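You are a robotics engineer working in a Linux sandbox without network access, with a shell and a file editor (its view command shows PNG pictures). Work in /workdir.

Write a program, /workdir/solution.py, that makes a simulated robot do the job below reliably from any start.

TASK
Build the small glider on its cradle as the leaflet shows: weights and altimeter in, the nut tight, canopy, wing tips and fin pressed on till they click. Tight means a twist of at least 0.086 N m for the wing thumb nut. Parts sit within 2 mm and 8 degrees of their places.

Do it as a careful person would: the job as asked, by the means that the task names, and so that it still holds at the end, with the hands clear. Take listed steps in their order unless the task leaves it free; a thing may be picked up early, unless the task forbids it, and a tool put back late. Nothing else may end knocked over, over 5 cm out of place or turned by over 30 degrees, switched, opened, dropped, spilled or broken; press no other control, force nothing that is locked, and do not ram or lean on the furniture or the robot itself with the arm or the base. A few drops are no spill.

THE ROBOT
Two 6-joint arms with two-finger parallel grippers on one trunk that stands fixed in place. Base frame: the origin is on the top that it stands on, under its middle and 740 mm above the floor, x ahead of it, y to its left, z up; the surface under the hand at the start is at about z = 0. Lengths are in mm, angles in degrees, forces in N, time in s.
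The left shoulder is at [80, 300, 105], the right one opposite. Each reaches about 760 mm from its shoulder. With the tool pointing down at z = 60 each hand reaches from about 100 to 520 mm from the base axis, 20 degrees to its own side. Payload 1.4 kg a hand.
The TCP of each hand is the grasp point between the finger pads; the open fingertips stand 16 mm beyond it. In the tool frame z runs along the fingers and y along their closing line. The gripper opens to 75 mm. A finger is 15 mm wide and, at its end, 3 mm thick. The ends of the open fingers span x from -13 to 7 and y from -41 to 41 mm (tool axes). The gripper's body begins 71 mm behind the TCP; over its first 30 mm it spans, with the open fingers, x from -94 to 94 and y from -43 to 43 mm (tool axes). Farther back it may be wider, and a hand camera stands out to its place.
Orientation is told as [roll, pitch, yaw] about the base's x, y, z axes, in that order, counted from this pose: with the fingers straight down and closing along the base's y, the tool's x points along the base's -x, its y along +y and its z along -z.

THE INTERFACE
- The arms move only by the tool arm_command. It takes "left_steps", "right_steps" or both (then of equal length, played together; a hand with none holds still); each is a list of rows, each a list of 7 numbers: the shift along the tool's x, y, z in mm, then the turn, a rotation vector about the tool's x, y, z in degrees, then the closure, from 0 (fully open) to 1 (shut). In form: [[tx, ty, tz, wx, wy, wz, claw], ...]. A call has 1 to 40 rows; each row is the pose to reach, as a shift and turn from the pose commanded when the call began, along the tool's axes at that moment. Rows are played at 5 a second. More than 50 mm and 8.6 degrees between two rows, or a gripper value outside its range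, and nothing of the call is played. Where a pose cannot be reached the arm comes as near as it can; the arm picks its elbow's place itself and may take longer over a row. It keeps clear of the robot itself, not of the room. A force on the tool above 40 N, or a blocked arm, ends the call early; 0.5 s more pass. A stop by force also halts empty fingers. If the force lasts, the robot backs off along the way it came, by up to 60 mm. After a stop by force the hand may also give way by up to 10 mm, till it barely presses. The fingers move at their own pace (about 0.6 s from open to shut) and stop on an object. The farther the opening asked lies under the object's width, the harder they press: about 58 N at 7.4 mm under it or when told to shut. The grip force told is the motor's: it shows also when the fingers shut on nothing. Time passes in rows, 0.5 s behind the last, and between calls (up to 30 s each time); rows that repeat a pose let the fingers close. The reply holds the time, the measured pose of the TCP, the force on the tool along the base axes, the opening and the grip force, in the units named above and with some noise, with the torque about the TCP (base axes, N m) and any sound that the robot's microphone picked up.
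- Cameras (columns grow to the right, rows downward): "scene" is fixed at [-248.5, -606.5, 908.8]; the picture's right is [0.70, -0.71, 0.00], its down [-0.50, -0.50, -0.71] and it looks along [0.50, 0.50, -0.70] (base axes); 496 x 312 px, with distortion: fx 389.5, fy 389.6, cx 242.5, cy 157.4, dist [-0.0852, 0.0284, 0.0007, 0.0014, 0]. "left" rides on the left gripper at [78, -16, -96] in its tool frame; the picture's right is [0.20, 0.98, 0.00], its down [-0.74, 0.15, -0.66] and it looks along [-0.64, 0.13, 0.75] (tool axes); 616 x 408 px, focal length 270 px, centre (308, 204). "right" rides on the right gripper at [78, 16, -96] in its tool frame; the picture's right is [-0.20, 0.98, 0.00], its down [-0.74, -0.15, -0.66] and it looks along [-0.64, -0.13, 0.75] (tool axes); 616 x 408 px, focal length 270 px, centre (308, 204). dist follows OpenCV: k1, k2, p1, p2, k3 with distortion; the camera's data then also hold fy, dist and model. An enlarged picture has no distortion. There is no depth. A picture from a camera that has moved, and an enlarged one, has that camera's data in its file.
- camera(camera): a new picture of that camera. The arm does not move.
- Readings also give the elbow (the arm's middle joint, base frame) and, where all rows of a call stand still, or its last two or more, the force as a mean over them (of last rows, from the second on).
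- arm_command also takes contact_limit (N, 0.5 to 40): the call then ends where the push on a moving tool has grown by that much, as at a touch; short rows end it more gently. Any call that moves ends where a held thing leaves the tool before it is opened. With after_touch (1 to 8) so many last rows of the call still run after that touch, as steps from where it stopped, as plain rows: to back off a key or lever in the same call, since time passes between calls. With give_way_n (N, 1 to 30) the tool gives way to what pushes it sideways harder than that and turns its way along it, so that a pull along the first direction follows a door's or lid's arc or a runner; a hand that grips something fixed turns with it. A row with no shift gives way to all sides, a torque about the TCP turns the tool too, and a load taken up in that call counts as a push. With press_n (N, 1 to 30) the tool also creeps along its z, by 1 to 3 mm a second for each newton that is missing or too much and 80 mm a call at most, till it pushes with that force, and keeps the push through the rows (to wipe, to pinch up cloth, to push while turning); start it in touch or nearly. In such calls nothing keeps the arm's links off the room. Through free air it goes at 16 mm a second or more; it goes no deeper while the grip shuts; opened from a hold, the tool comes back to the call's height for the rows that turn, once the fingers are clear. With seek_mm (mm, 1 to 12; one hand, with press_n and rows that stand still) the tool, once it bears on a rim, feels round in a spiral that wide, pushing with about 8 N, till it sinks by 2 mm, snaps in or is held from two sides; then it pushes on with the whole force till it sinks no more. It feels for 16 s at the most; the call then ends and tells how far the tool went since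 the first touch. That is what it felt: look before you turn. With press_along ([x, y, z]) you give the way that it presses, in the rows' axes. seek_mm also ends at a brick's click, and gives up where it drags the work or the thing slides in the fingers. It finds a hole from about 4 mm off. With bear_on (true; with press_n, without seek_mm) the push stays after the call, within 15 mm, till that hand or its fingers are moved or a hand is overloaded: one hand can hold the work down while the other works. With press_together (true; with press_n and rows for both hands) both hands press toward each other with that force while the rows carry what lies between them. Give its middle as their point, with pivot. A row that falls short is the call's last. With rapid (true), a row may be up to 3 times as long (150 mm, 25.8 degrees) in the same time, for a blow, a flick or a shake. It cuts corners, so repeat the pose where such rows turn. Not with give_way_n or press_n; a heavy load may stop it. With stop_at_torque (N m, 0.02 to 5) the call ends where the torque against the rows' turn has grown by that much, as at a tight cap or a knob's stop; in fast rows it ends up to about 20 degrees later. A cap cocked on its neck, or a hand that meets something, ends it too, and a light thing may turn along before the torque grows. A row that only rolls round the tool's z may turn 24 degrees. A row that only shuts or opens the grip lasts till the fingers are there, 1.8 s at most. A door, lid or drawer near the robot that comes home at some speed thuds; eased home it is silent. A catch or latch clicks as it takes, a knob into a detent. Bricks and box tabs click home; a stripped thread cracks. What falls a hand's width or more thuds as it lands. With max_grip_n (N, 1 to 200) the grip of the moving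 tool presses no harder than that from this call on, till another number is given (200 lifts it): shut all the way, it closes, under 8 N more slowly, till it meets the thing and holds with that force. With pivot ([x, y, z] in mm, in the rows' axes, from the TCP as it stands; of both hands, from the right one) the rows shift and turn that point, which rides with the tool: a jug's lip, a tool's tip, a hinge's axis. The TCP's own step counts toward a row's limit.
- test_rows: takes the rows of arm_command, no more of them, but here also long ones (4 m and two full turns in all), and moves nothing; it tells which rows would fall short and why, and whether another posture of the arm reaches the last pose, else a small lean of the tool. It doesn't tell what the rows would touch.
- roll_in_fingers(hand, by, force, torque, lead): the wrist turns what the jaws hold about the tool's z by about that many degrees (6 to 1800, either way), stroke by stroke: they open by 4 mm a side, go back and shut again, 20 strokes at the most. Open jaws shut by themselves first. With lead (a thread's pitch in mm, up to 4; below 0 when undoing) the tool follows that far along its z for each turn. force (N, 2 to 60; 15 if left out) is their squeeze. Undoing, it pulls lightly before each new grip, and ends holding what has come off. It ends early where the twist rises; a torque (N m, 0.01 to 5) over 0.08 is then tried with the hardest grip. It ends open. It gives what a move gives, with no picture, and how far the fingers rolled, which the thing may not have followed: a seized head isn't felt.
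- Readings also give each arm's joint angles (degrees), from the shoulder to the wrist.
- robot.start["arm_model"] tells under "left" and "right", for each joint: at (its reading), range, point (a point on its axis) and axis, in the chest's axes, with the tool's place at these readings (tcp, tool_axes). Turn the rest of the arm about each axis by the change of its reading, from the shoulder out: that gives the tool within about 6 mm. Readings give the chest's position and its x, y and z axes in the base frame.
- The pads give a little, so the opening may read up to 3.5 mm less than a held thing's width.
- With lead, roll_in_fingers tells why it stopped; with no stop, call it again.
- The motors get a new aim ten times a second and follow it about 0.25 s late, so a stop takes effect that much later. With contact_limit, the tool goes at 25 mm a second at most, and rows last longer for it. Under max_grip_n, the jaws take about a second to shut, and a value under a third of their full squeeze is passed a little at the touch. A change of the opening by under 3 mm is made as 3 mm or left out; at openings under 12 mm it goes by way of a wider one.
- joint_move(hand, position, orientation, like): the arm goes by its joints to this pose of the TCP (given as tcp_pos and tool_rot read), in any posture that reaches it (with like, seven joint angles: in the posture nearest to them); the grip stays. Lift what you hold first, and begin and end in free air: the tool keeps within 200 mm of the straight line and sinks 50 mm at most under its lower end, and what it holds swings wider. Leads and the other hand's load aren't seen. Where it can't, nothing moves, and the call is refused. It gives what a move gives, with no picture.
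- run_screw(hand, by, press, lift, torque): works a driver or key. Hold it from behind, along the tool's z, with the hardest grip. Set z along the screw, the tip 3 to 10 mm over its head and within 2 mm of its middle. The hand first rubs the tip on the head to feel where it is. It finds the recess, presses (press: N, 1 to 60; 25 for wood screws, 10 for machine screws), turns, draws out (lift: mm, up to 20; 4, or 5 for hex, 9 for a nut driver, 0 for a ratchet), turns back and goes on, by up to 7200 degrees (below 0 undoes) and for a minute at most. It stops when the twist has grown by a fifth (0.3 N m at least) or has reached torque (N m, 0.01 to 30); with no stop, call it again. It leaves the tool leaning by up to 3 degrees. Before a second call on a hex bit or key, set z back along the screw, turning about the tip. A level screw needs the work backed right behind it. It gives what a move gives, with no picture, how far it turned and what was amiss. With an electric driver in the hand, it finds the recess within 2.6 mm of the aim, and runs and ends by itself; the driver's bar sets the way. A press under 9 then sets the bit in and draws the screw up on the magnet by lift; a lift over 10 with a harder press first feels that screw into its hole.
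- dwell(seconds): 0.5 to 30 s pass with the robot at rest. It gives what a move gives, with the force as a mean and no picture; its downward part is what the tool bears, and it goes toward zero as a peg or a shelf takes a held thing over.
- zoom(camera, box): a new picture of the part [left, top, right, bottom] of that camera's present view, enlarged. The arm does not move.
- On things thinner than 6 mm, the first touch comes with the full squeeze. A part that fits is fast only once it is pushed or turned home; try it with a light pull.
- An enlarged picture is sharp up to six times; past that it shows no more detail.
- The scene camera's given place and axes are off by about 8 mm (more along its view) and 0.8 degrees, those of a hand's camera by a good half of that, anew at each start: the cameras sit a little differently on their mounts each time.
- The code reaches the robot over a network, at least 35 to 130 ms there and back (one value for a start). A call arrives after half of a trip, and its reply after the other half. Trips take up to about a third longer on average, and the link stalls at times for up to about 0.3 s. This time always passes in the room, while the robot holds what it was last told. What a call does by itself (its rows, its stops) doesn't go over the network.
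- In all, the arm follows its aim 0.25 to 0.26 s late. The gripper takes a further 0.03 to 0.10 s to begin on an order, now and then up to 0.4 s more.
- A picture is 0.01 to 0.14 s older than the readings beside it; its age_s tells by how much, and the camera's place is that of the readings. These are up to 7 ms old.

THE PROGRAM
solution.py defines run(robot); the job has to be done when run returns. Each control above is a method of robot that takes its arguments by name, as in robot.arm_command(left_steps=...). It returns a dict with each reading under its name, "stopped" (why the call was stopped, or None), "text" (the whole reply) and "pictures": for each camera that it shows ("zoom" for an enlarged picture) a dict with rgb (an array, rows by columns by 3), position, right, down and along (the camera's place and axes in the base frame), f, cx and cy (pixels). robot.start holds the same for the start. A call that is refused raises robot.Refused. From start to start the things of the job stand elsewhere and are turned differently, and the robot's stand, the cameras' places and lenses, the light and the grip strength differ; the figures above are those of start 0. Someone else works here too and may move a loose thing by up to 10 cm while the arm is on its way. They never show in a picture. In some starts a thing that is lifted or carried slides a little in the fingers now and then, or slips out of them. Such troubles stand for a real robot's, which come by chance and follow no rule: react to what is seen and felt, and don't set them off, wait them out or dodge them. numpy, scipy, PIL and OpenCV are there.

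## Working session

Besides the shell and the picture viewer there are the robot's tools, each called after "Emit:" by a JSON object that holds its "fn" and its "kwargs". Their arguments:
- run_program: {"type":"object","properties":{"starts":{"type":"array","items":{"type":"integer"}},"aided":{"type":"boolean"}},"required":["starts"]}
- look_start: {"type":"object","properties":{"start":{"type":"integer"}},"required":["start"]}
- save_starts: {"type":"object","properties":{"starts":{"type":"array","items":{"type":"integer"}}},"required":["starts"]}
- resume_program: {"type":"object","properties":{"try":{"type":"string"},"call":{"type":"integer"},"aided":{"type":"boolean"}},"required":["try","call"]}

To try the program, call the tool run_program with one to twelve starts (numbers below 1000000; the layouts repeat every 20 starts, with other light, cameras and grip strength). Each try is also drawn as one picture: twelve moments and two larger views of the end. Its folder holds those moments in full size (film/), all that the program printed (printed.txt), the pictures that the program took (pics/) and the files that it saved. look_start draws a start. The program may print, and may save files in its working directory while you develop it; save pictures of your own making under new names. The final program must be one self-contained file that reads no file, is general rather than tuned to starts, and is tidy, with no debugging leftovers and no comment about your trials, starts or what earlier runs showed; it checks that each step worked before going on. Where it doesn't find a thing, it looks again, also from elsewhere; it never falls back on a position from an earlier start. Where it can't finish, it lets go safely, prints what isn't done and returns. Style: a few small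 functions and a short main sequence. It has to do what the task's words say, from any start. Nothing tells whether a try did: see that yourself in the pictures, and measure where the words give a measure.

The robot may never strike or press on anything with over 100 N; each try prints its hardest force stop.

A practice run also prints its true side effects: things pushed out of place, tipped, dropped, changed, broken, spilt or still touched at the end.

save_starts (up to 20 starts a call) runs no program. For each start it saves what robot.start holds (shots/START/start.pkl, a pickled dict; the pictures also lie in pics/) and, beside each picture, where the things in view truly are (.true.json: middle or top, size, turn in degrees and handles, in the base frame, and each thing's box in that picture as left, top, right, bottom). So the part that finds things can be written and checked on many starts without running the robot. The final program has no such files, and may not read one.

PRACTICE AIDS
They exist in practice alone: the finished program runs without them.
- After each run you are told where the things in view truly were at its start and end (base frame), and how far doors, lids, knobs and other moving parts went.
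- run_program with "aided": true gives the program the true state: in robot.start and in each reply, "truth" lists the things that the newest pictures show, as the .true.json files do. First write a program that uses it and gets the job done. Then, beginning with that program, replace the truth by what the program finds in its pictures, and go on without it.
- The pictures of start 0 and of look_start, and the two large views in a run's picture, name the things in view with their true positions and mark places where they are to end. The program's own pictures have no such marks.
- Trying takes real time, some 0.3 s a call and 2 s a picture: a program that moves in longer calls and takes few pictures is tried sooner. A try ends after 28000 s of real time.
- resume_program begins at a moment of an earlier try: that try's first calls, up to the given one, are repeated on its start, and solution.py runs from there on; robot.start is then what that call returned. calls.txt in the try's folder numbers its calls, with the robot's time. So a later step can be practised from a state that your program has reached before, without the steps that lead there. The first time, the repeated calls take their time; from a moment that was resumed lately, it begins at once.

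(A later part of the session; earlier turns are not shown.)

```bash
cd /workdir && sed -n 520,1170p solution.py
```

```text
# ---------------------------------------------------------------------------------------------------------- pictures

class Picture:
    """A camera's picture, with a mask for each of the colours."""

    def __init__(self, data, grey=None):
        self.f, self.centre = data["f"], np.array([data["cx"], data["cy"]]) - 0.5
        self.read = frame(data["position"], data["right"], data["down"], data["along"])
        self.rgb, self.size = data["rgb"], np.array(data["rgb"].shape[1::-1])
        smooth = cv2.GaussianBlur(self.rgb.astype(np.float32), (0, 0), 0.7)
        self.log = np.log(smooth + 30)
        self.grey = self.white_balance(smooth) if grey is None else grey
        hue, saturation, value = cv2.split(cv2.cvtColor(smooth / self.grey, cv2.COLOR_RGB2HSV))
        masks = [np.ones_like(hue)] * 3 + [np.clip((0.75 - value) / 0.2, 0, 1)]
        for middle, width, least in HUES.values():
            near = np.clip((width - abs((hue - middle + 180) % 360 - 180)) / 6 + 0.5, 0, 1)
            masks.append(near * np.clip((saturation - least) / 0.15 + 0.5, 0, 1) * (value > 0.15))
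        self.masks = np.array(masks)

    @staticmethod
    def white_balance(smooth):
        pixels = smooth[::4, ::4].reshape(-1, 3)
        top = pixels.max(1)
        dull = (pixels.min(1) > 0.6 * top) & (top >= np.percentile(top, 40))
        return np.median(pixels[dull] if dull.any() else pixels, axis=0) + 1

    def project(self, points):
        return points[..., :2] / np.maximum(points[..., 2:], 1.0) * self.f + self.centre

    def ray(self, uv):
        return unit(np.r_[(uv - self.centre) / self.f, 1])

    def inside(self, uv, border=4):
        return ((uv > border) & (uv < self.size - 1 - border)).all(-1)

    def lookup(self, maps, colour, uv):
        u, v = np.moveaxis(np.clip(np.rint(uv), 0, self.size - 1).astype(int), -1, 0)
        return maps[colour, v, u]

    def silhouette(self, solids, T):
        """The pixels that solids cover at a pose in the camera's frame."""
        canvas = np.zeros(self.size[::-1], np.uint8)
        for solid in solids:
            corners = apply(T, solid.corners)
            ahead, behind = corners[corners[:, 2] > 8], corners[corners[:, 2] <= 8, None]
            if len(ahead):
                cuts = ahead + (behind - ahead) * (8 - ahead[:, 2:]) / (behind[..., 2:] - ahead[:, 2:])
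                corners = np.vstack([ahead, *cuts])
                hull = cv2.convexHull(np.clip(self.project(corners) * 8, -1e6, 1e6).round().astype(np.int32))
                cv2.fillConvexPoly(canvas, hull, 1, shift=3)
        return canvas

    def edges_near(self, uv, normal, colour, reach):
        """Offsets and strengths of the picture's edges along each normal."""
        steps = np.arange(-reach - 2, reach + 3.0)
        line = uv[:, None] + steps[:, None] * normal[:, None]
        across = normal[:, None, ::-1] * [1, -1]
        profile = sum(cv2.remap(self.log, (line + k * across).astype(np.float32), None, cv2.INTER_LINEAR,
                                borderMode=cv2.BORDER_REPLICATE) for k in (-1.5, 0, 1.5)) / 3
        slope = norm(profile[:, 2:] - profile[:, :-2], axis=2)
        before, here, after = slope[:, :-2], slope[:, 1:-1], slope[:, 2:]
        offset = steps[2:-2] + np.clip((after - before) / np.maximum(2 * (2 * here - before - after), 1e-6), -0.5, 0.5)
        strength = np.maximum(here - 0.035, 0)
        strength = strength / (strength + 0.1) * ((here > before) & (here >= after))
        own = self.lookup(self.masks, colour[:, None], line[:, 2:-2] - 2.5 * normal[:, None])
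        return offset, strength * (0.2 + 0.8 * own)


def visible_edges(picture, camera, shape, T, blockers, spacing=6):
    """Samples of a shape's visible edges. 'pull' tells how a shift of each moves it across its edge in the picture."""
    s = shape.outline((inv(T) @ camera)[:3, 3], spacing / picture.f)
    local, view = s["point"], inv(camera) @ T
    s["point"], s["seen"] = apply(T, local), apply(view, local)
    s["uv"] = picture.project(s["seen"])
    keep = np.flatnonzero((s["seen"][:, 2] > 30) & (s["seen"][:, 2] < 650) & picture.inside(s["uv"]))
    for other, U, margin in [(shape, T, -0.15), *blockers]:
        if len(keep):
            V = inv(U)
            keep = keep[~other.hides((V @ camera)[:3, 3], apply(V, s["point"][keep]), margin)]
    s = {key: values[keep] for key, values in s.items()}
    along, out = (picture.project(s["seen"] + 0.2 * s[key] @ view[:3, :3].T) - s["uv"] for key in ("along", "out"))
    normal = unit(along[:, ::-1] * [1, -1])
    s["normal"] = normal * np.where((normal * out).sum(1) < 0, -1, 1)[:, None]
    s["scale"] = picture.f / s["seen"][:, 2]
    deeper = -(s["normal"] * s["seen"][:, :2]).sum(1) / s["seen"][:, 2]
    s["pull"] = np.c_[s["normal"], deeper] * s["scale"][:, None] @ camera[:3, :3].T
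    return s


def sensitivity(samples, T):
    """How a step of the pose T moves the samples across their edges."""
    return np.c_[samples["pull"], np.radians(np.cross(samples["point"] - T[:3, 3], samples["pull"]))]


def match(offset, strength, expected, sigma):
    """A soft choice among the edges on each normal: their mean offset, and how sure that match is."""
    weight = strength * np.exp(-0.5 * ((offset - expected[:, None]) / sigma[:, None]) ** 2)
    total = weight.sum(1)
    return (weight * offset).sum(1) / (total + 1e-12), total / (total + 0.15)


def best_change(batches, prior, x):
    """The change of the unknowns x that brings the samples onto their edges, and its inverse covariance."""
    change, hessian = np.zeros(len(x)), prior
    for _ in range(5):
        hessian, gradient = prior.copy(), -prior @ x
        for J, offset, strength, sigma, variance in batches:
            residual, sure = match(offset, strength, J @ change, sigma)
            hessian += J.T @ (J * (sure / variance)[:, None])
            gradient += J.T @ (residual * sure / variance)
        change = np.linalg.solve(hessian, gradient)
    return change, hessian


def hunt(picture, camera, covariance, points, colours):
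    """The camera pose, drawn from a wide prior, that puts the points on the borders of their colours."""
    borders = np.zeros_like(picture.masks)
    for colour in np.unique(colours):
        mask = cv2.medianBlur((picture.masks[colour] > 0.5).astype(np.uint8), 3)
        borders[colour] = sum(cv2.distanceTransform(m, cv2.DIST_L2, 3) for m in (mask, 1 - mask))
    random, mean, prior = np.random.default_rng(0), STILL, inv(covariance)
    chosen = random.permutation(len(points))[:250]
    points, colours = points[chosen], colours[chosen]
    for count, cap in zip((6000, 2000, 1500, *[800] * 7), (40, 30, 25, 20, 15, 12, 9, 7, 5, 4)):
        steps = random.multivariate_normal(mean, covariance, count)
        uv = picture.project(apply(inv(nudged(camera, steps)), points))
        cost = np.minimum(picture.lookup(borders, colours, uv) / cap, 1)
        shaded = (picture.lookup(picture.masks, COLOURS.index("dark"), uv) > 0.5) & (colours != COLOURS.index("dark"))
        cost = np.where(picture.inside(uv), np.where(shaded, np.minimum(cost, 0.7), cost), 0.7).mean(1)
        best = steps[np.argsort(cost + 0.002 * (steps @ prior * steps).sum(1))[:50]]
        mean, covariance = best[:25].mean(0), 1.3 * np.cov(best.T) + 0.03 * covariance
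    return nudged(camera, mean)


def fit(pictures, camera, covariance, things, blockers, levels, start=None, held=None, places=None):
    """Fits the camera's pose and the things' poses to the edges in pictures taken from one place.

    The held thing and the blockers ride with the camera. The last unknown lets the held thing look a little swollen or
    shrunk, which would else be taken for its distance. Returns the camera's pose and covariance, and the things' poses.
    """
    count = 7 + 6 * len(things)
    prior = block_diag(inv(covariance), *[thing.firmness for thing in things], 1 / 0.3 ** 2)
    x = np.zeros(count)
    x[:6] = 0 if start is None else step_between(camera, start)
    for k, (thing, T) in enumerate(zip(things, places or ()), 1):
        x[6 * k:6 * k + 6] = step_between(thing.pose, camera @ inv(start) @ T if thing is held else T)

    def poses():
        eye = nudged(camera, x[:6])
        ride = eye @ inv(camera)
        moved = [nudged(thing.pose, step) for thing, step in zip(things, x[6:-1].reshape(-1, 6))]
        return eye, ride, [ride @ T if thing is held else T for thing, T in zip(things, moved)]

    for level in levels:
        eye, ride, places = poses()
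        batches, x[-1] = [], 0
        for picture, (k, thing) in itertools.product(pictures, enumerate(things)):
            others = [(t.shape, T, 0.0) for t, T in zip(things, places) if t is not thing]
            s = visible_edges(picture, eye, thing.shape, places[k], others + [(b, ride @ U, m) for b, U, m in blockers])
            if len(s["uv"]):
                J = np.zeros((len(s["uv"]), count))
                J[:, :6] = -sensitivity(s, eye) * (thing is not held)
                J[:, 6 + 6 * k:12 + 6 * k] = sensitivity(s, places[k])
                J[:, -1] = s["scale"] * s["rim"] * (thing is held)
                sigma = np.clip(level * s["scale"], 0.8, 12)
                edges = picture.edges_near(s["uv"], s["normal"], s["colour"], int(2.5 * sigma.max()) + 1)
                batches.append((J, *edges, sigma, sigma ** 2 + (0.3 * s["scale"]) ** 2))
        change, hessian = best_change(batches, prior, x)
        x += change
    eye, _, places = poses()
    return eye, inv(hessian)[:6, :6], places


def agreement(pictures, camera, shape, T, blockers):
    """The share of a shape's outline that the pictures show where it should be, and the number of samples."""
    found = []
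    for picture in pictures:
        s = visible_edges(picture, camera, shape, T, blockers, spacing=3)
        if len(s["uv"]):
            sigma = np.maximum(0.4 * s["scale"], 1.0)
            offset, strength = picture.edges_near(s["uv"], s["normal"], s["colour"], int(2 * sigma.max()) + 1)
            near = (strength * (abs(offset) < 1.5 * sigma[:, None])).max(1)
            found += list(np.minimum(near / 0.35, 1)[s["rim"]])
    return np.mean(found or [0.0]), len(found)


# ---------------------------------------------------------------------------------------------------------- the arms

SHOULDER, UPPER_ARM, FOREARM, FOREARM_BEND, WRIST = 20.0, 264.0, 252.25, 13.76, 74.0
TOOL = pose(turn=180 * Y) @ pose((44, 0, 166.3))
LOWEST, HIGHEST = np.array([-145, -88, 22, -88, 2, -118]), np.array([145, 118, 175, 88, 178, 118])
STIFFNESS = np.radians([80, 80, 80, 10, 10, 10]) * 1000  # N mm per degree
FRICTION = np.array([0.25, 0.7, 0.55, 0.3, 0.5, 0.4])  # by how much each joint trails its aim
SHAKE = np.array([0.6, 0, 1, -1, 1, 0.8])  # frees the joints from their friction while the tool nearly keeps its place
OPEN = 75.0
FINGERTIP = np.array([5.0, 0, 16])


def forward(q):
    """The tool's pose for joint angles, from the arm's base axis at the height of its shoulder."""
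    slopes = np.radians(np.cumsum(q[..., 1:4], -1) - [0, FOREARM_BEND, 0])
    links = np.array([UPPER_ARM, FOREARM, WRIST])
    wrist = np.multiply.outer(SHOULDER + np.sin(slopes) @ links, X) + np.multiply.outer(np.cos(slopes) @ links, Z)
    pitch = np.multiply.outer(q[..., 1:4].sum(-1) - 180, Y)
    return turned(Z, q[..., 0]) @ pose(wrist, pitch) @ turned(X, 90 - q[..., 4]) @ turned(Z, -q[..., 5]) @ TOOL


def inverse(T):
    """The joint angles for a pose of the tool; not numbers where the arm is too short."""
    W = T @ inv(TOOL)
    bearing = np.degrees(np.arctan2(W[..., 1, 3], W[..., 0, 3]))
    W = turned(Z, -bearing) @ W
    pitch = np.arctan2(W[..., 0, 2], W[..., 2, 2])
    roll, yaw = np.arcsin(np.clip(-W[..., 1, 2], -1, 1)), np.arctan2(W[..., 1, 0], W[..., 1, 1])
    r, z = W[..., 0, 3] - SHOULDER + WRIST * np.sin(pitch), W[..., 2, 3] + WRIST * np.cos(pitch)
    cosine = (r * r + z * z - UPPER_ARM ** 2 - FOREARM ** 2) / (2 * UPPER_ARM * FOREARM)
    bend = np.arccos(np.where(abs(cosine) < 1, cosine, np.nan))
    shoulder = np.degrees(np.arctan2(r, z) - np.arctan2(FOREARM * np.sin(bend), UPPER_ARM + FOREARM * np.cos(bend)))
    elbow = np.degrees(bend) + FOREARM_BEND
    return np.stack([bearing, shoulder, elbow, 180 + np.degrees(pitch) - shoulder - elbow,
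                     90 - np.degrees(roll), -np.degrees(yaw)], -1)


def joint_room(q):
    """How far the joints are from their nearest stop."""
    return np.nan_to_num(np.minimum(q - LOWEST, HIGHEST - q).min(-1), nan=-99)


class Calibration:
    """A Kalman filter on what lies between an arm's readings and the truth on the board."""
    OFFSETS, SAG, STAND, FLANGE, LOCAL = slice(0, 6), slice(6, 10), slice(10, 16), slice(16, 22), slice(22, 28)
    LOCAL_SPREAD = spread(0.8, 0.3)

    def __init__(self, stand, stand_spread):
        self.x = np.zeros(28)
        self.x[self.STAND] = stand
        self.P = np.diag(np.r_[[2.5] * 6, [2] * 4, stand_spread, spread(1.5, 0.5), self.LOCAL_SPREAD] ** 2)
        self.last = np.zeros(6)

    @classmethod
    def bending(cls, q, x):
        """By how much the true joint angles differ from the readings."""
        slopes = np.sin(np.radians(np.cumsum(q[..., 1:4], -1) - [0, FOREARM_BEND, 0]))
        loads = np.stack([0.6 * slopes[..., 0] + 0.4 * slopes[..., 1], slopes[..., 1] - 1 + 0.3 * slopes[..., 2],
                          slopes[..., 2], np.cos(np.radians(q[..., 4]))], -1)
        return x[..., cls.OFFSETS] + (x[..., cls.SAG] * loads) @ np.eye(6)[1:5]

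    def tool(self, q, x=None):
        x = self.x if x is None else x
        flange = as_pose(x[..., self.FLANGE] + x[..., self.LOCAL])
        return as_pose(x[..., self.STAND]) @ forward(q + self.bending(q, x)) @ flange

    def joints(self, T):
        q = inverse(inv(as_pose(self.x[self.STAND])) @ T @ inv(as_pose(self.x[self.FLANGE] + self.x[self.LOCAL])))
        return q - self.bending(q - self.bending(q, self.x), self.x)

    def jacobian(self, q, mount):
        return step_between(self.tool(q) @ mount, self.tool(q, self.x + 0.01 * np.eye(28)) @ mount).T / 0.01

    def predict(self, q, mount):
        """The camera's pose and its covariance. The local error is forgotten as the arm moves on."""
        keep = np.ones(28)
        keep[self.LOCAL] = kept = 0.95 * np.exp(-norm(q - self.last) / 25)
        self.x, self.P, self.last = self.x * keep, self.P * np.outer(keep, keep), q
        self.P[self.LOCAL, self.LOCAL] += np.diag((1 - kept ** 2) * self.LOCAL_SPREAD ** 2)
        H = self.jacobian(q, mount)
        return self.tool(q) @ mount, H @ self.P @ H.T

    def correct(self, q, mount, camera, covariance):
        start = self.x
        for _ in range(3):
            H = self.jacobian(q, mount)
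            S = H @ self.P @ H.T
            gain = self.P @ H.T @ inv(S)
            self.x = start + gain @ (step_between(self.tool(q) @ mount, camera) + H @ (self.x - start))
        self.P = self.P - gain @ (S - covariance) @ gain.T


class Arm:
    """One arm: its readings, its commands and what it holds."""
< truncated lines 283-390 >
...--------------------------------------------------------------------------------------------------------- seeing

@dataclass
class View:
    arm: Arm
    pictures: list
    camera: np.ndarray
    hand: list  # the parts of the hands, which hide things
    shares: dict = None  # for each thing, how much of its outline was where it should be, and of how many samples
    trust: float = 0.0  # the same for the whole scene

    def rate(self, places, fixtures):
        """Judges the poses that were fitted to the pictures."""
        self.shares = {}
        for thing, T in places.items():
            others = [(other.shape, U, 0.0) for other, U in places.items() if other is not thing]
            self.shares[thing] = agreement(self.pictures, self.camera, thing.shape, T, self.hand + others)
        share, count = np.transpose([found for thing, found in self.shares.items()
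                                     if thing in fixtures or (found[0] > 0.3 and thing is not self.arm.held)])
        self.trust = share @ count / (count.sum() + 10)

    @property
    def sound(self):
        return self.trust > 0.55

    def shows(self, thing):
        share, count = self.shares.get(thing, (0, 0))
        return share > 0.5 and count > 15

    def lacks(self, thing):
        """Whether its place is in sight, and it is not there."""
        return self.shares[thing][1] > 15 and not self.shows(thing)

    def confirms(self, thing):
        """Whether it is seen; and clearly so, if it could also lie another way up."""
        return self.shows(thing) and (self.shares[thing][0] > 0.7 or len(thing.rests) == 1 or thing.middle[2] > 45)


def grown(mask, pixels):
    return cv2.dilate(mask, np.ones((2 * pixels + 1,) * 2, np.uint8))


def alike(a, b):
    """Whether the first colour can be taken for the second."""
    if a in HUES and b in HUES:
        return abs(HUES[a][0] - HUES[b][0]) < HUES[a][1] + HUES[b][1] + 2
    return a in (b, "printed")


def cover(thing, T, view, picture, evidence):
    """How well the thing at the pose T covers the pixels of its colour, 1 at best."""
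    silhouette = picture.silhouette(thing.coloured, inv(view.camera) @ T)
    area = silhouette.sum() + 1.0
    inside, around = evidence[silhouette > 0], evidence[grown(silhouette, int(area ** 0.5 / 5) + 1) > silhouette]
    return (inside.sum() - (around > 0).sum()) / max((inside != 0).sum(), 0.5 * area)


class Bench:
    """What is known of the things on the table, and how the hand cameras keep it up to date."""

    def __init__(self, robot):
        self.robot = robot
        self.sounds = []
        self.failures = []  # poses of the tool at which a grasp went wrong
        self.arms = [Arm(robot, side, self.sounds) for side in ("left", "right")]
        self.fixtures, self.parts = make_kit()
        self.canopy, self.wing, self.nut = (self.parts[k] for k in (3, 4, 6))

    def other(self, arm):
        return self.arms[arm is self.arms[0]]

    def holder(self, thing):
        return next((arm for arm in self.arms if arm.held is thing), None)

    def known(self, *but):
        return [thing for thing in self.fixtures + self.parts if thing.pose is not None and thing not in but]

    def blockers(self, view, thing):
        return view.hand + [(other.shape, other.pose, 0.0) for other in self.known(thing)]

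    def photo(self, arm):
        picture = Picture(self.robot.camera(camera=arm.side)["pictures"][arm.side], arm.grey)
        arm.grey = picture.grey
        return picture

    def zoom(self, arm, wide, camera, point, width):
        """An enlarged picture of so many mm round the point."""
        seen = at(inv(camera), point)
        half = wide.size / 2 * np.clip(width * wide.f / max(seen[2], 1) / wide.size[1], 1 / 6, 0.9)
        middle = np.clip(wide.project(seen), half, wide.size - half)
        window = np.r_[middle - half, middle + half].astype(int).tolist()
        return Picture(self.robot.zoom(camera=arm.side, box=window)["pictures"]["zoom"], wide.grey)

    def look(self, arm, *details):
        """Takes a picture, and one more of each detail (point, width); corrects the arm's and the things' poses."""
        arm.take_in(self.robot.dwell(seconds=0.5))
        pictures, other = [self.photo(arm)], self.other(arm)
        camera, covariance = arm.calibration.predict(arm.q, arm.mount)
        other_hand = other.fingers(other.tool, 2.5) if other.calibration else []
        things = self.known(other.held)
        scene = camera, covariance, things, arm.fingers(arm.tool, 2.5) + other_hand
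        if arm.held:
            arm.square(arm.held, arm.anchor)
        doubt = np.sqrt(np.diag(covariance) @ spread(1, 3 ** 2) / 3)
        eye = hunt(pictures[0], camera, covariance, *self.landmarks(camera, arm)) if doubt > 5 else camera
        levels = [level for level in (5, 3) if level < 2 * doubt] + [1.6, 0.8]
        eye, posterior, places = fit(pictures, *scene, levels, eye, arm.held)
        pictures += [self.zoom(arm, pictures[0], eye, *detail) for detail in details]
        if details:
            eye, posterior, places = fit(pictures, *scene, (1.0, 0.5, 0.25), eye, arm.held, places)
        view = View(arm, pictures, eye, arm.fingers(eye @ inv(arm.mount), 2.5) + other_hand)
        self.learn(view, posterior, dict(zip(things, places)))
        return view

    def learn(self, view, covariance, places):
        """Takes over those of the fitted poses that the pictures bear out."""
        arm = view.arm
        if arm.held:
            places[arm.held] = self.after_slide(view, arm.held, places[arm.held])
        view.rate(places, self.fixtures)
        if view.sound:
            arm.calibration.correct(arm.q, arm.mount, view.camera, covariance)
        for thing in filter(view.shows, places):
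            if thing is arm.held:
                arm.grip = arm.mount @ inv(view.camera) @ places[thing]
                thing.pose = arm.tool @ arm.grip
                if norm(step_between(arm.anchor, arm.grip) * spread(1, 0.5)) > 1.5:
                    arm.anchor = arm.grip
            elif view.sound:
                thing.pose, thing.found = places[thing], True

    def after_slide(self, view, thing, T):
        """The pose of a held thing that fits the view clearly better than T, if it has slid in the fingers."""
        blockers = self.blockers(view, thing)
        share = agreement(view.pictures, view.camera, thing.shape, T, blockers)[0]
        for start in (pose(), raised(pose(), -4)) if share < 0.7 else ():
            guess = Thing("guess", thing.shape, start @ T, SLID, heading=thing.heading)
            U = fit(view.pictures, view.camera, 1e-6 * np.eye(6), [guess], blockers, (3, 2, 1, 0.5), held=guess)[2][0]
            better, count = agreement(view.pictures, view.camera, thing.shape, U, blockers)
            if better > share + 0.15 and count > 30:
                return U
        return T

    def landmarks(self, camera, arm):
        """Points on the outlines of the brightly coloured things, and their colours."""
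        points, colours = [], []
        for thing in self.known(arm.held):
            eye = (inv(thing.pose) @ camera)[:3, 3]
            s = thing.shape.outline(eye, 0.015)
            keep = s["rim"] & (s["colour"] >= COLOURS.index("red")) & (s["colour"] != COLOURS.index("tan"))
            keep &= ~thing.shape.hides(eye, s["point"] + 1.5 * s["out"] + 60 * unit(s["point"] - eye), 0)
            points.append(apply(thing.pose, s["point"][keep]))
            colours.append(s["colour"][keep])
        return np.vstack(points), np.concatenate(colours)

    def calibrate_mount(self, arm):
        """Finds where the camera truly sits on the hand from the outlines of the open fingers."""
        pictures = [self.photo(arm), Picture(self.robot.start["pictures"][arm.side])]
        covariance = np.diag(spread(5, 0.4) ** 2)
        fingers = [Thing("finger", shape, pose(side * OPEN / 2 * Y), STILL) for side, shape in FINGERS.items()]
        points = np.vstack([visible_edges(pictures[0], arm.mount, t.shape, t.pose, [])["point"] for t in fingers])
        colours, levels = np.full(len(points), COLOURS.index("dark")), (1.5, 1, 0.5, 0.3, 0.3)
        starts = [hunt(picture, arm.mount, covariance, points, colours) for picture in pictures]
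        mounts = [fit(pictures, arm.mount, covariance, fingers, [], levels, start)[0] for start in starts]
        shares = [sum(agreement(pictures, mount, t.shape, t.pose, [])[0] for t in fingers) for mount in mounts]
        arm.mount = mounts[np.argmax(shares)]

    def evidence(self, view, picture, thing):
        """For each pixel: 1 where it has the thing's colour, 0 where other things may hide it, -1 elsewhere."""
        hidden, confusing = np.zeros((2, *picture.size[::-1]), np.uint8)
        for shape, T, margin in self.blockers(view, thing):
            hidden |= picture.silhouette(shape.solids, inv(view.camera) @ T)
            similar = [solid for solid in shape.solids if margin or alike(solid.colour, thing.colour)]
            confusing |= picture.silhouette(similar, inv(view.camera) @ T)
        blur = int(picture.f / 250) + 1
        own = (picture.masks[COLOURS.index(thing.colour)] > 0.5) & (grown(confusing, blur + 1) == 0)
        own = cv2.morphologyEx(own.astype(np.uint8), cv2.MORPH_CLOSE, np.ones((blur + 1, blur + 1)))
        cv2.drawContours(own, cv2.findContours(own, cv2.RETR_EXTERNAL, cv2.CHAIN_APPROX_SIMPLE)[0], -1, 1, -1)
        return np.where(own, 1, np.where(grown(hidden, blur + 1), 0, -1)).astype(np.float32)

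    def blobs(self, view, picture, evidence, thing):
        """The places of the patches that could be the thing, the likeliest first."""
        found = []
        size = np.sort(thing.shape.high - thing.shape.low)
        _, _, stats, middles = cv2.connectedComponentsWithStats((evidence > 0).astype(np.uint8))
        for area, uv in zip(stats[1:, cv2.CC_STAT_AREA], middles[1:]):
            place = self.on_floor(view, picture, uv, size[0] / 2)
            depth = (place - view.camera[:3, 3]) @ view.camera[:3, 2]
            share = area * (depth / picture.f) ** 2 / (size[1] * size[2])
            on_table = -450 < place[0] < 330 and -500 < place[1] < 600
            if on_table and area > 15 and 40 < depth < 550 and 0.15 < share < 2.5:
                found.append((abs(np.log(share)), place))
        return [place for _, place in sorted(found, key=lambda entry: entry[0])]

    @staticmethod
    def on_floor(view, picture, uv, height):
        """The point so high over the board or the table that the pixel shows."""
        eye, ray = view.camera[:3, 3], view.camera[:3, :3] @ picture.ray(uv)
        place = eye + ray * (BOARD_TOP + height - eye[2]) / min(ray[2], -0.01)
        return eye + ray * (floor_height(place) + height - eye[2]) / min(ray[2], -0.01)

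    def matched(self, view, picture, small, thing, T):
        """The pose T, shifted along the floor to where its silhouette best fits the shrunk evidence; and how well."""
        middle = at(T, thing.shape.middle)
        stencil = cv2.resize(picture.silhouette(thing.coloured, inv(view.camera) @ T).astype(np.float32), None,
                             fx=0.25, fy=0.25, interpolation=cv2.INTER_AREA)
        reach = int(stencil.sum() ** 0.5 * 0.7) + 2
        _, best, _, where = cv2.minMaxLoc(cv2.matchTemplate(np.pad(small, reach), stencil, cv2.TM_CCORR))
        uv = picture.project(at(inv(view.camera), middle)) + 4 * (np.array(where) - reach)
        return best, pose(self.on_floor(view, picture, uv, middle[2] - floor_height(middle)) - middle) @ T

    def guesses(self, view, picture, evidence, thing, place):
        """The ways of lying on the floor near the place whose silhouettes fit best."""
        small = cv2.resize(evidence, None, fx=0.25, fy=0.25, interpolation=cv2.INTER_AREA)
        scored = [(*self.matched(view, picture, small, thing, thing.lying(rest, place, yaw)), (k, yaw // 90))
                  for k, rest in enumerate(thing.rests) for yaw in thing.yaws(rest, 12)]
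        kinds = {kind: T for _, T, kind in sorted(scored, key=lambda entry: entry[0])}
        poses = [self.matched(view, picture, small, thing, T)[1] for T in kinds.values()]
        return sorted(poses, key=lambda T: -cover(thing, T, view, picture, evidence))[:4]

    def perched(self, view, thing, T):
        """Poses that look like T from the camera, but in which the thing rests on other things."""
        eye, middle = view.camera[:3, 3], at(T, thing.shape.middle)
        poses = {}
        for lift in (5, 25, 50, 75):
            for _ in range(2):
                U = thing.settled(pose((eye - middle) * lift / (eye - middle)[2]) @ T, self.known(thing))
                lift = at(U, thing.shape.middle)[2] - middle[2]
            poses[round(lift / 2)] = U
        return [U for level, U in poses.items() if level > 0]

    def judge(self, sighting, thing, T, slack):
        """Fits a guessed pose to the picture. Tells its rank, how well it fits, how much is in view, and the pose."""
        view, picture, _ = sighting
        blockers, guess = self.blockers(view, thing), Thing("guess", thing.shape, T, slack)
        levels = [level for level in (8, 4) if level < thing.shape.size / 20] + [2, 1, 0.5]
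        T = fit([picture], view.camera, 1e-6 * np.eye(6), [guess], blockers, levels)[2][0]
        share, count = agreement([picture], view.camera, thing.shape, T, blockers)
        shown = count / max(agreement([picture], view.camera, thing.shape, T, [])[1], 1)
        quality = (cover(thing, T, *sighting) + share) / 2
        before = max(cover(thing, T, *thing.sighting), 0) if thing.sighting else 0
        likely = 0.03 * T[:3, 0] @ thing.facing + 0.04 * (abs(T[2, 2]) > 0.9) - 0.06 * (slack is PERCHED)
        return quality + before / 2 + likely, quality, shown, T

    def find(self, view, thing):
        """Searches a fresh view for the thing, lying anywhere. Tells how sure the find is, from 0 to 1."""
        wide = view.pictures[0]
        for place in self.blobs(view, wide, self.evidence(view, wide, thing), thing)[:3]:
            picture = self.zoom(view.arm, wide, view.camera, place, 1.3 * thing.shape.size + 15)
            sighting = view, picture, self.evidence(view, picture, thing)
            guesses = self.guesses(*sighting, thing, place)
            scored = [self.judge(sighting, thing, T, FLAT) for T in guesses]
            if max(scored, key=lambda entry: entry[0])[1] < 0.88:
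                guesses = [U for T in guesses for U in self.perched(view, thing, T)]
                scored += [self.judge(sighting, thing, T, PERCHED) for T in guesses]
            _, quality, shown, T = max(scored, key=lambda entry: entry[0])
            if quality > (0.8 if thing.colour == "dark" else 0.45):  # shadows are dark too
                thing.pose, thing.slack, thing.sighting, thing.found = T, LYING, sighting, True
                return min(quality, shown)
        return 0.0
```

```bash
cd /workdir && sed -n 800,912p solution.py
```

```text
class Arm:
    """One arm: its readings, its commands and what it holds."""

    def __init__(self, robot, side, sounds):
        self.robot, self.side, self.sounds, self.sign = robot, side, sounds, 1 if side == "left" else -1
        model = robot.start["arm_model"][side]
        self.base = pose(np.r_[model["point"][0][:2], model["point"][1][2]] + robot.start["chest position"])
        self.calibration = self.grey = None
        self.held = self.width = None
        self.ideal = None  # the held thing's pose in the tool's frame, as planned
        self.anchor = self.grip = None  # that pose since it last slid, and as last seen
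        self.origin = self.relay = None  # where it came from, and where it is to be put down
        self.lead = np.zeros(6)  # by how much the aim has to lead the joints, against their load
        self.opening = OPEN
        self.take_in(robot.start)
        self.aim = self.haven = self.q  # the commanded joint angles, now and when the hand was last in free air
        self.mount = inv(self.base @ self.read) @ Picture(robot.start["pictures"][side]).read

    def take_in(self, reply):
        self.reply = reply
        self.sounds.append(reply.get("heard") or "")
        turn = Rotation.from_euler("xyz", reply[self.side + "_tool_rot"], degrees=True).as_rotvec(degrees=True)
        self.read = inv(self.base) @ pose(reply[self.side + "_tcp_pos"], turn) @ turned(Y, 180)
        self.q = inverse(self.read)
        self.gap, self.force = reply[self.side + "_finger_gap"], np.array(reply[self.side + "_force"])

    @property
    def tool(self):
        return self.calibration.tool(self.q)

    @property
    def stand(self):
        return self.calibration.x[Calibration.STAND][:3]

    def joints(self, T):
        return self.calibration.joints(T)

    def room(self, T):
        """How far the arm stays from its stops and from itself at a pose of the tool; not on the other's ground."""
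        q, T = self.joints(T), inv(as_pose(self.calibration.x[Calibration.STAND])) @ T
        bearing, slope = np.radians(q[..., 0]), np.radians(q[..., 1])
        outward = np.multiply.outer(np.cos(bearing), X) + np.multiply.outer(np.sin(bearing), Y)
        shoulder = SHOULDER * outward
        elbow = shoulder + UPPER_ARM * (np.sin(slope)[..., None] * outward + np.cos(slope)[..., None] * Z)
        camera, body = at(T, self.mount[:3, 3]), at(T, [-44, 0, -90])
        gaps = [off_line(camera, -105 * Z, 0 * Z) - 90, off_line(camera, shoulder, elbow) - 55,
                off_line(body, shoulder, elbow) - 136]
        return np.where(-self.sign * T[..., 1, 3] < 470, np.fmin(joint_room(q), np.min(gaps, 0) / 2), -99)

    def jump(self, q):
        """Goes by the joints, which also makes the commanded pose known."""
        T = self.base @ forward(q) @ turned(Y, 180)
        angles = Rotation.from_matrix(T[:3, :3]).as_euler("xyz", degrees=True)
        self.take_in(self.robot.joint_move(hand=self.side, position=T[:3, 3].tolist(), orientation=angles.tolist()))
        self.aim = q

    def play(self, path, opening=None, **options):
        """Commands the joint angles of the path, a row for each."""
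        self.opening = self.opening if opening is None else opening
        path = np.array(path)
        if joint_room(path).min() < -1:
            raise Setback("the arm cannot reach there")
        starts = np.vstack([self.aim, path[:-1]])
        steps = step_between(forward(starts), forward(path))
        counts = np.maximum(norm(steps[:, :3], axis=1) / 47, norm(steps[:, 3:], axis=1) / 8.2).astype(int) + 1
        path = np.vstack([np.linspace(a, b, count + 1)[1:] for a, b, count in zip(starts, path, counts)])
        for first in range(0, len(path), 20):
            rows = step_between(np.eye(4), inv(forward(self.aim)) @ forward(path[first:first + 20]))
            rows = np.c_[rows, np.full(len(rows), 1 - self.opening / OPEN)]
            self.take_in(self.robot.arm_command(**{self.side + "_steps": rows.tolist()}, **options))
            self.aim = path[first + len(rows) - 1]
            if self.reply["stopped"] or "out of reach" in self.reply["text"]:
                self.aim = self.q
                raise Setback(self.reply["stopped"] or "the arm fell short")

    def route(self, *points, pace=1.0):
        """Rows from the present aim through the given joint angles, eased in and out."""
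        points = np.array([self.aim, *points])
        if np.isnan(points).any():
            raise Setback("the arm cannot reach there")
        fine = np.vstack([np.linspace(a, b, 12) for a, b in zip(points, points[1:])])
        steps = step_between(forward(fine[:-1]), forward(fine[1:]))
        rows = np.maximum(norm(steps[:, :3], axis=1) / 40, norm(steps[:, 3:], axis=1) / 7.5)
        way = np.r_[0, np.cumsum(rows + 1e-6)] / pace
        ramp = np.arange(1, int(way[-1]) + 4)
        speeds = np.minimum(np.minimum(ramp, ramp[::-1]) / 2.5, 1)
        marks = np.cumsum(speeds) / speeds.sum() * way[-1]
        return np.transpose([np.interp(marks, way, angles) for angles in fine.T])

    @property
    def clicked(self):
        """Whether a part has been heard to snap home, and not to pop off again."""
        heard = " ".join(self.sounds)
        return max(heard.rfind("snap"), heard.rfind("click")) > heard.rfind("pop")

    def square(self, thing, grip, centred=False):
        """Takes it that the thing lies flat between the pads, as near to the grip as that allows."""
        thing.pose = self.tool @ nudged(self.ideal, step_between(self.ideal, grip) * [1, not centred, 1, 0, 1, 0])
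        thing.heading = np.degrees(np.arctan2(-self.tool[0, 1], self.tool[1, 1]))

    def holds(self, width):
        return max(width - 4.5, 0.4) < self.gap < width + 2.5

    def fingers(self, tool, margin):
        """The shapes of the hand with their poses, as blockers of a view."""
        parts = [(shape, tool @ pose(side * self.gap / 2 * Y), margin) for side, shape in FINGERS.items()]
        return parts + [(HAND_BODY, tool, margin)]


# ------------------------------------------------------------------------------------------------------------ seeing

@dataclass
class View:
```

```bash
cd /workdir && sed -n 1170,1480p solution.py
```

```text
# ---------------------------------------------------------------------------------------------------------- planning

def finger_skin(side):
    """Points on a finger's flank and rims, closer together at its tip."""
    fine, coarse = finger_hull(side).skin(4), finger_hull(side).skin(7)
    return np.vstack([fine[fine[:, 2] > -2], coarse[(coarse[:, 2] <= -2) & (abs(coarse[:, 1]) > 0.1)]])


FINGER_SKIN = {side: finger_skin(side) for side in (1, -1)}
BODY_SKIN = np.vstack([solid.skin(spacing) for solid, spacing in zip(HAND_BODY.solids, (22, 36))])
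CAMERA_SKIN = box((-15, 15), (-15, 15), (-28, 2), "dark").skin(14)
SPARE = 4.0  # between each open finger and the thing


def hand_points(arm, gap):
    """Points on the hand, and how far each should keep from things."""
    fingers = [skin + side * gap / 2 * Y for side, skin in FINGER_SKIN.items()]
    points = np.vstack([*fingers, BODY_SKIN, apply(arm.mount, CAMERA_SKIN)])
    return points, np.minimum(0.3 + 0.06 * (16 - points[:, 2]), 8)


def clearance(things, tools, points, margins, reach=12):
    """For each pose of the tool, how far its points stay beyond their margins from the floor and the things."""
    world = apply(tools, points)
    room = (world[..., 2] - floor_height(world) - margins).min(-1)
    low, high = world.min(-2) - reach - 8, world.max(-2) + reach + 8
    for thing in things:
        corners = apply(thing.pose, thing.shape.corners)
        near = np.flatnonzero((room > -7) & (low < corners.max(0)).all(-1) & (high > corners.min(0)).all(-1))
        distance = thing.shape.distance(apply(inv(thing.pose) @ tools[near], points), reach + 8)
        room[near] = np.minimum(room[near], (distance - margins).min(-1) + thing.leeway)
    return np.minimum(room, reach)


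def obscured(things, point, eyes):
    """From which of the eyes the things hide the point."""
    flat = eyes.reshape(-1, 3)
    hidden = [thing.shape.hides(at(inv(thing.pose), point), apply(inv(thing.pose), flat), 3) for thing in things]
    return np.any(hidden, 0).reshape(eyes.shape[:-1])


def headroom(bench, arm, tool):
    """How far over a pose the tool has to be to have nothing between its fingers."""
    heights = np.array([30, 45, 60, 75])
    return heights[np.argmax(clearance(bench.known(arm.held), raised(tool, heights), *hand_points(arm, 0)) > 5)]


def grasp_options(bench, arm, thing, T, rise, grasps=None):
    """For each grasp, the cost of having it on the thing at the pose T, and the best such pose of the tool."""
    grasps, others = grasps or thing.grasps, bench.known(thing)
    tools = T @ thing.twins @ np.array([grasp.tool for grasp in grasps])[:, None]
    room = np.minimum(arm.room(tools), arm.room(raised(tools, rise)))
    down = -tools[..., 2, 2]
    cost = np.where((room > 3) & (down > 0.5), np.maximum(12 - room, 0) / 5 + 2 * (1 - down), np.inf)
    cost += 6 * tools[..., 2, 1] ** 2
    for failure in bench.failures:
        cost += 3 * np.maximum(1 - norm(step_between(tools, failure) * spread(1, 0.5), axis=-1) / 20, 0) ** 0.5
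    if norm((T - thing.goal)[:2, 3]) > 10:
        cost += 2 * obscured(others, at(T, thing.shape.middle), at(tools, arm.mount[:3, 3]) + 15 * Z)
    widths = np.array([round(grasp.width / 3) * 3 for grasp in grasps])
    for width in np.unique(widths):
        chosen, hand = np.isfinite(cost) & (widths == width)[:, None], hand_points(arm, width + 5)
        free = np.min([clearance(others, raised(tools[chosen], height), *hand, 5) for height in (0, 22, 45)], 0)
        cost[chosen] += np.where(free > -5, (5 - free) / 4 - 2 * np.minimum(free - 1, 0), np.inf)
    return cost.min(1), tools[np.arange(len(grasps)), cost.argmin(1)]


def relay_places(bench, thing, count):
    """Poses on free patches of the board, so many for each way of lying, to put the thing down and take it anew."""
    things = bench.known(thing) + [Thing("wing to come", bench.wing.shape, bench.wing.goal)]
    spots = np.array(list(itertools.product(range(-170, 100, 15), range(-240, 250, 15), [0])))
    far = np.max([norm(spots - arm.stand, axis=1) for arm in bench.arms], 0)
    overhead = np.min([t.shape.distance(apply(inv(t.pose), spots + 70 * Z), 70) for t in things], 0)
    merit = overhead - 0.25 * np.maximum(far - 400, 0) - 0.02 * far
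    spots, merit = spots[np.argsort(-merit)[:120]], -np.sort(-merit)[:120]
    places = []
    for rest in thing.rests:
        for yaw in thing.yaws(rest, 20):
            tries = pose(spots) @ thing.lying(rest, np.zeros(3), yaw)
            skin = apply(tries, thing.shape.skin(16))
            skin = np.concatenate([skin + height * Z for height in range(9, 100, 15)], 1)
            free = np.min([t.shape.distance(apply(inv(t.pose), skin), 35).min(1) for t in things], 0)
            for _ in range(count):
                k = np.argmax(np.where(free > 8, merit + 2 * free, -999))
                places += [tries[k]] * int(free[k] > 8)
                free[norm(spots - spots[k], axis=1) < 70] = 0
    return places


def plan_carry(bench, thing, to_seat):
    """The arm, the grasp and the tool's pose to take the thing with, and where to put it down (None: on its seat)."""
    def options(T, rise):
        costs, tools = zip(*[grasp_options(bench, arm, thing, T, rise) for arm in bench.arms])
        return np.concatenate(costs), np.concatenate(tools)

    own = np.array([grasp.cost for grasp in thing.grasps] * 2)
    first, tools = options(thing.pose, 30)
    rise = thing.entry - thing.drop + 18
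    seating = np.min([options(raised(thing.tilted(tilt), thing.drop), rise)[0] + tilt / 4 for tilt in thing.tilts], 0)
    for count, fair in ((0, 6), (1, 20), (4, 0)):
        places = [None, *relay_places(bench, thing, count)] if count else [None]
        costs = np.array([seating] + [options(T, 30)[0] for T in places[1:]])
        to_go = np.r_[0, np.full(len(places) - 1, np.inf)]
        for _ in range(3):
            onward = (to_go[:, None] + costs).min(0) + own
            to_go = np.minimum(to_go, (costs + onward).min(1) + 4)
        total = to_go[:, None] + costs + own + first
        total[0] += 0 if to_seat else np.inf
        if total.min() < fair:
            break
    place, k = np.unravel_index(total.argmin(), total.shape)
    if np.isinf(total[place, k]):
        raise Setback("there is no way to grasp it")
    return bench.arms[k // len(thing.grasps)], thing.grasps[k % len(thing.grasps)], tools[k], places[place]


def lifted(q, height):
    """Joint angles that hold the tool so much higher: straight up where the arm reaches, else by the shoulder."""
    up = inverse(raised(forward(q), height))
    return up if joint_room(up) > 2 else q - np.eye(6)[1] * np.degrees(height / norm(forward(q)[:2, 3]))


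def lack_of_room(bench, arm, way, points, margins):
    """How much room the arm and the points that ride with it lack on a way through joint angles."""
    if joint_room(np.array(way)).min() < -1:
        return np.inf
    tools = arm.calibration.tool(arm.route(*way, pace=0.3))
    from_ends = np.minimum(*[norm(step_between(tools, end) * spread(1, 2), axis=1) for end in tools[[0, -1]]])
    room = clearance(bench.known(arm.held), tools, points, margins, 16) - np.minimum(from_ends / 3, 16)
    if room[-1] < -6:
        raise Setback("there is no room for the hand")
    return norm(np.minimum(room, 0) + np.minimum(arm.room(tools), 0))


def find_way(bench, arm, goal, opening):
    """The lowest arch to the joint angles that keeps the hand and its load clear, bent aside where it has to be."""
    points, margins = hand_points(arm, opening)
    if arm.held:
        load = apply(arm.grip, arm.held.shape.skin(9))
        points, margins = np.r_[points, load], np.r_[margins, 0.03 * norm(load, axis=1)]
    random, least, best = np.random.default_rng(0), np.inf, None
    arches = sorted(itertools.product((0, 25, 50, 80, 120, 170), repeat=2), key=sum)
    for k in range(300):
        if k < len(arches):
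            start, end = lifted(arm.aim, arches[k][0]), lifted(goal, arches[k][1])
            way = np.array([start, (start + end) / 2, end])
        else:
            way = inverse(pose(random.normal(0, 25, (3, 3)) * (random.random((3, 1)) < 0.6)) @ forward(best))
        lack = lack_of_room(bench, arm, [*way, goal], points, margins)
        if best is None or lack < 0.9 * least:
            least, best = lack, way
        if least < 1 + k / 100:
            break
    return best


def travel(bench, arm, goal, opening=None):
    """Goes through free air to the joint angles."""
    way = find_way(bench, arm, goal, arm.gap if opening is None else opening)
    arm.play([*arm.route(*way, goal, pace=0.7 if arm.held else 1.0), goal, goal, goal], opening)
    arm.haven = goal


def viewpoint(bench, arm, point, distance, bearing=None, but=None):
    """Joint angles from which the camera sees the point beside the fingers, if it can be along the bearing."""
    yaws, leans = np.reshape(np.meshgrid(np.arange(0, 360, 15), np.arange(-45, 31, 15)), (2, -1))
    tools = turned(Z, yaws) @ turned(Y, leans + 180)
    rays = tools[:, :3, :3] @ unit(np.array([-0.3, 0.08 * arm.sign, 0.95]))
    eyes = point - distance * rays
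    tools[:, :3, 3] = eyes - tools[:, :3, :3] @ arm.mount[:3, 3]
    q = arm.joints(tools)
    usable = (arm.room(tools) > 5) & (clearance(bench.known(arm.held), tools, *hand_points(arm, OPEN), 25) > 20)
    cost = np.where(usable, abs(q[:, 5]) / 90 + 3 * abs(rays[:, 2] + 0.8), np.inf)
    if bearing is not None:
        cost += 4 * (1 - rays[:, :2] @ bearing[:2])
    cost += 5 * obscured(bench.known(but), point, eyes)
    return cost.min(), q[cost.argmin()]


# ------------------------------------------------------------------------------------------------------ fine motions

def pushing(arm, q, point):
    """By how much the aim has to lead the joints for each N that a point of the tool is to push down with."""
    lifts = at(arm.calibration.tool(q[..., None, :] + 0.01 * np.eye(6)), point)[..., 2]
    lifts = lifts - at(arm.calibration.tool(q), point)[..., 2:]
    return -np.degrees(lifts / 0.01) / STIFFNESS


def glide(arm, tools, force=0.0, **options):
    """Takes the tool through the poses, leading each joint by its friction, and pushes down meanwhile."""
    path = arm.joints(tools)
    path = path + arm.lead + FRICTION * np.tanh(np.gradient(path, axis=0) / 0.08) + force * pushing(arm, path, 16 * Z)
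    arm.play(path, **options)


def shaken(path, first, last):
    """The path with a dying tremble on it, and a rest at its end."""
    tremble = np.linspace(first, last, len(path)) * (-1) ** np.arange(len(path))
    return [*(path + np.outer(tremble, SHAKE)), path[-1]]


def dipped(q, height):
    """The joint angles after the shoulder alone has moved the tool down by so much."""
    return q + np.eye(6)[1] * np.degrees(height / (norm(forward(q)[:2, 3]) - SHOULDER))


def straight(q):
    """How far the shoulder alone can lower the tool before that takes it noticeably sideways."""
    x, y, z = forward(q)[:3, 3]
    return max(2.2 * np.hypot(x, y) / (abs(z) + 1), 6)


def miss(arm, target, point):
    """By what step a frame that rides with the tool would miss its place, if the shoulder alone lowered it there."""
    q = arm.q
    for _ in range(3):
        step = step_between(arm.calibration.tool(q) @ point, target @ point)
        q = dipped(q, -step[2])
    return step


def hover(arm, target, height, tolerance, point=np.eye(4)):
    """Brings the tool to rest so high over the target that the shoulder alone can take it the rest of the way.

    Tells whether it was there already.
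    """
    goal, arm.lead[1] = dipped(arm.joints(target), -height), 0
    for attempt in range(6):
        above = arm.tool[2, 3] - target[2, 3] - height
        error = miss(arm, target, point)
        if norm(error[:2]) < tolerance and norm(error[3:]) < 2.5 * tolerance + 0.5 and abs(above) < 4:
            return attempt == 0
        if attempt and arm.force[2] > 12:
            raise Setback("the hand meets something")
        rows = int(np.clip(abs(above) / 2.5, 8, 16))
        share = np.minimum(np.arange(1, rows + 1) / (rows if above > 6 else 2), 1)
        arm.play(shaken(arm.aim + np.outer(share, goal + arm.lead - arm.aim), 1.3, 0.3))
        astray = abs(arm.tool[2, 3] - target[2, 3] - height) > 3
        arm.lead = np.clip(arm.lead + 0.4 * (goal - arm.q) * [1, astray, 1, 1, 1, 1], -2, 2)
    if norm(miss(arm, target, point)[:2]) > 8:
        raise Setback("the hand does not get there")
    return False


def height_over(arm, target, point):
    return (arm.tool @ point)[2, 3] - (target @ point)[2, 3]


def dip(arm, target, force, point=np.eye(4)):
    """Lowers the hovering tool to the target by the shoulder alone, so that friction keeps the other joints in place.

    Tells how far it stays above.
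    """
    for gain in (0.75, 0.8, 0.8, 1, 1, 1):
        above = height_over(arm, target, point)
        if above < 1 or arm.force[2] > force:
            break
        start = np.r_[arm.aim[0], max(arm.aim[1], arm.q[1] + 0.5), arm.aim[2:]]
        end = dipped(start, max(gain * above, 2))
        arm.play([*np.linspace(start, end, int(above / 2.5) + 2), end])
    arm.lead[1] = 0.3
    return height_over(arm, target, point)


def sink(arm, target, force, point=np.eye(4)):
    """Lowers the trembling tool straight to the target, or till it bears the force. Tells how far it stays above."""
    push, before = 0.0, np.inf
    for _ in range(14):
        above = height_over(arm, target, point)
        if above < 0.8 or (push and arm.force[2] > force) or push > force + 3:
            break
        push = push + 2.5 if before - above < 1.5 else max(push - 1, 0)
        step = min(above, 3 if push else 7)
        end = arm.joints(raised(target, above - step)) + arm.lead + push * pushing(arm, arm.q, point[:3, 3])
        arm.play(shaken(np.linspace(arm.aim, end, 7)[1:], 1.2, 0.5))
        before = above
    return above


def press(arm, point, least, most):
    """Pushes straight down with a point of the tool, harder and harder, till it clicks."""
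    start, give = arm.q + arm.lead, pushing(arm, arm.q, point)
    for force in range(least, most + 1, 3):
        if arm.clicked:
            break
        end = start + force * give
        arm.play([*np.linspace(arm.aim, end, 4)[1:], end])


def relax(arm):
    """Takes most of the force off the tool where it stands."""
    arm.lead[1] = 0
    arm.play(arm.route(arm.q + arm.lead, pace=0.4))


def rise(arm, height, opening=None):
    """Lifts the tool straight up from where it stands."""
    start = arm.q + arm.lead
    path = [lifted(start, h) for h in np.linspace(0, 1, 9)[1:] ** 1.5 * (height + 5)]
    arm.play(shaken(np.array(path), 0.6, 0.3), opening)


def grip(arm, opening, force=200):
    arm.play([arm.aim] * (5 if force == 200 else 6), opening, max_grip_n=force)


# ------------------------------------------------------------------------------------------------------------ skills

BOARD_GUESS, BOARD_DOUBT = (390, -70, 0), (45, 65, 3, 0.7, 0.7, 2)  # where the search for the board begins
SEARCH_POINTS = [(-150, 80), (-150, 280), (-150, -120), (40, -100), (20, -330), (60, 100), (-280, 0), (-170, -330),
```

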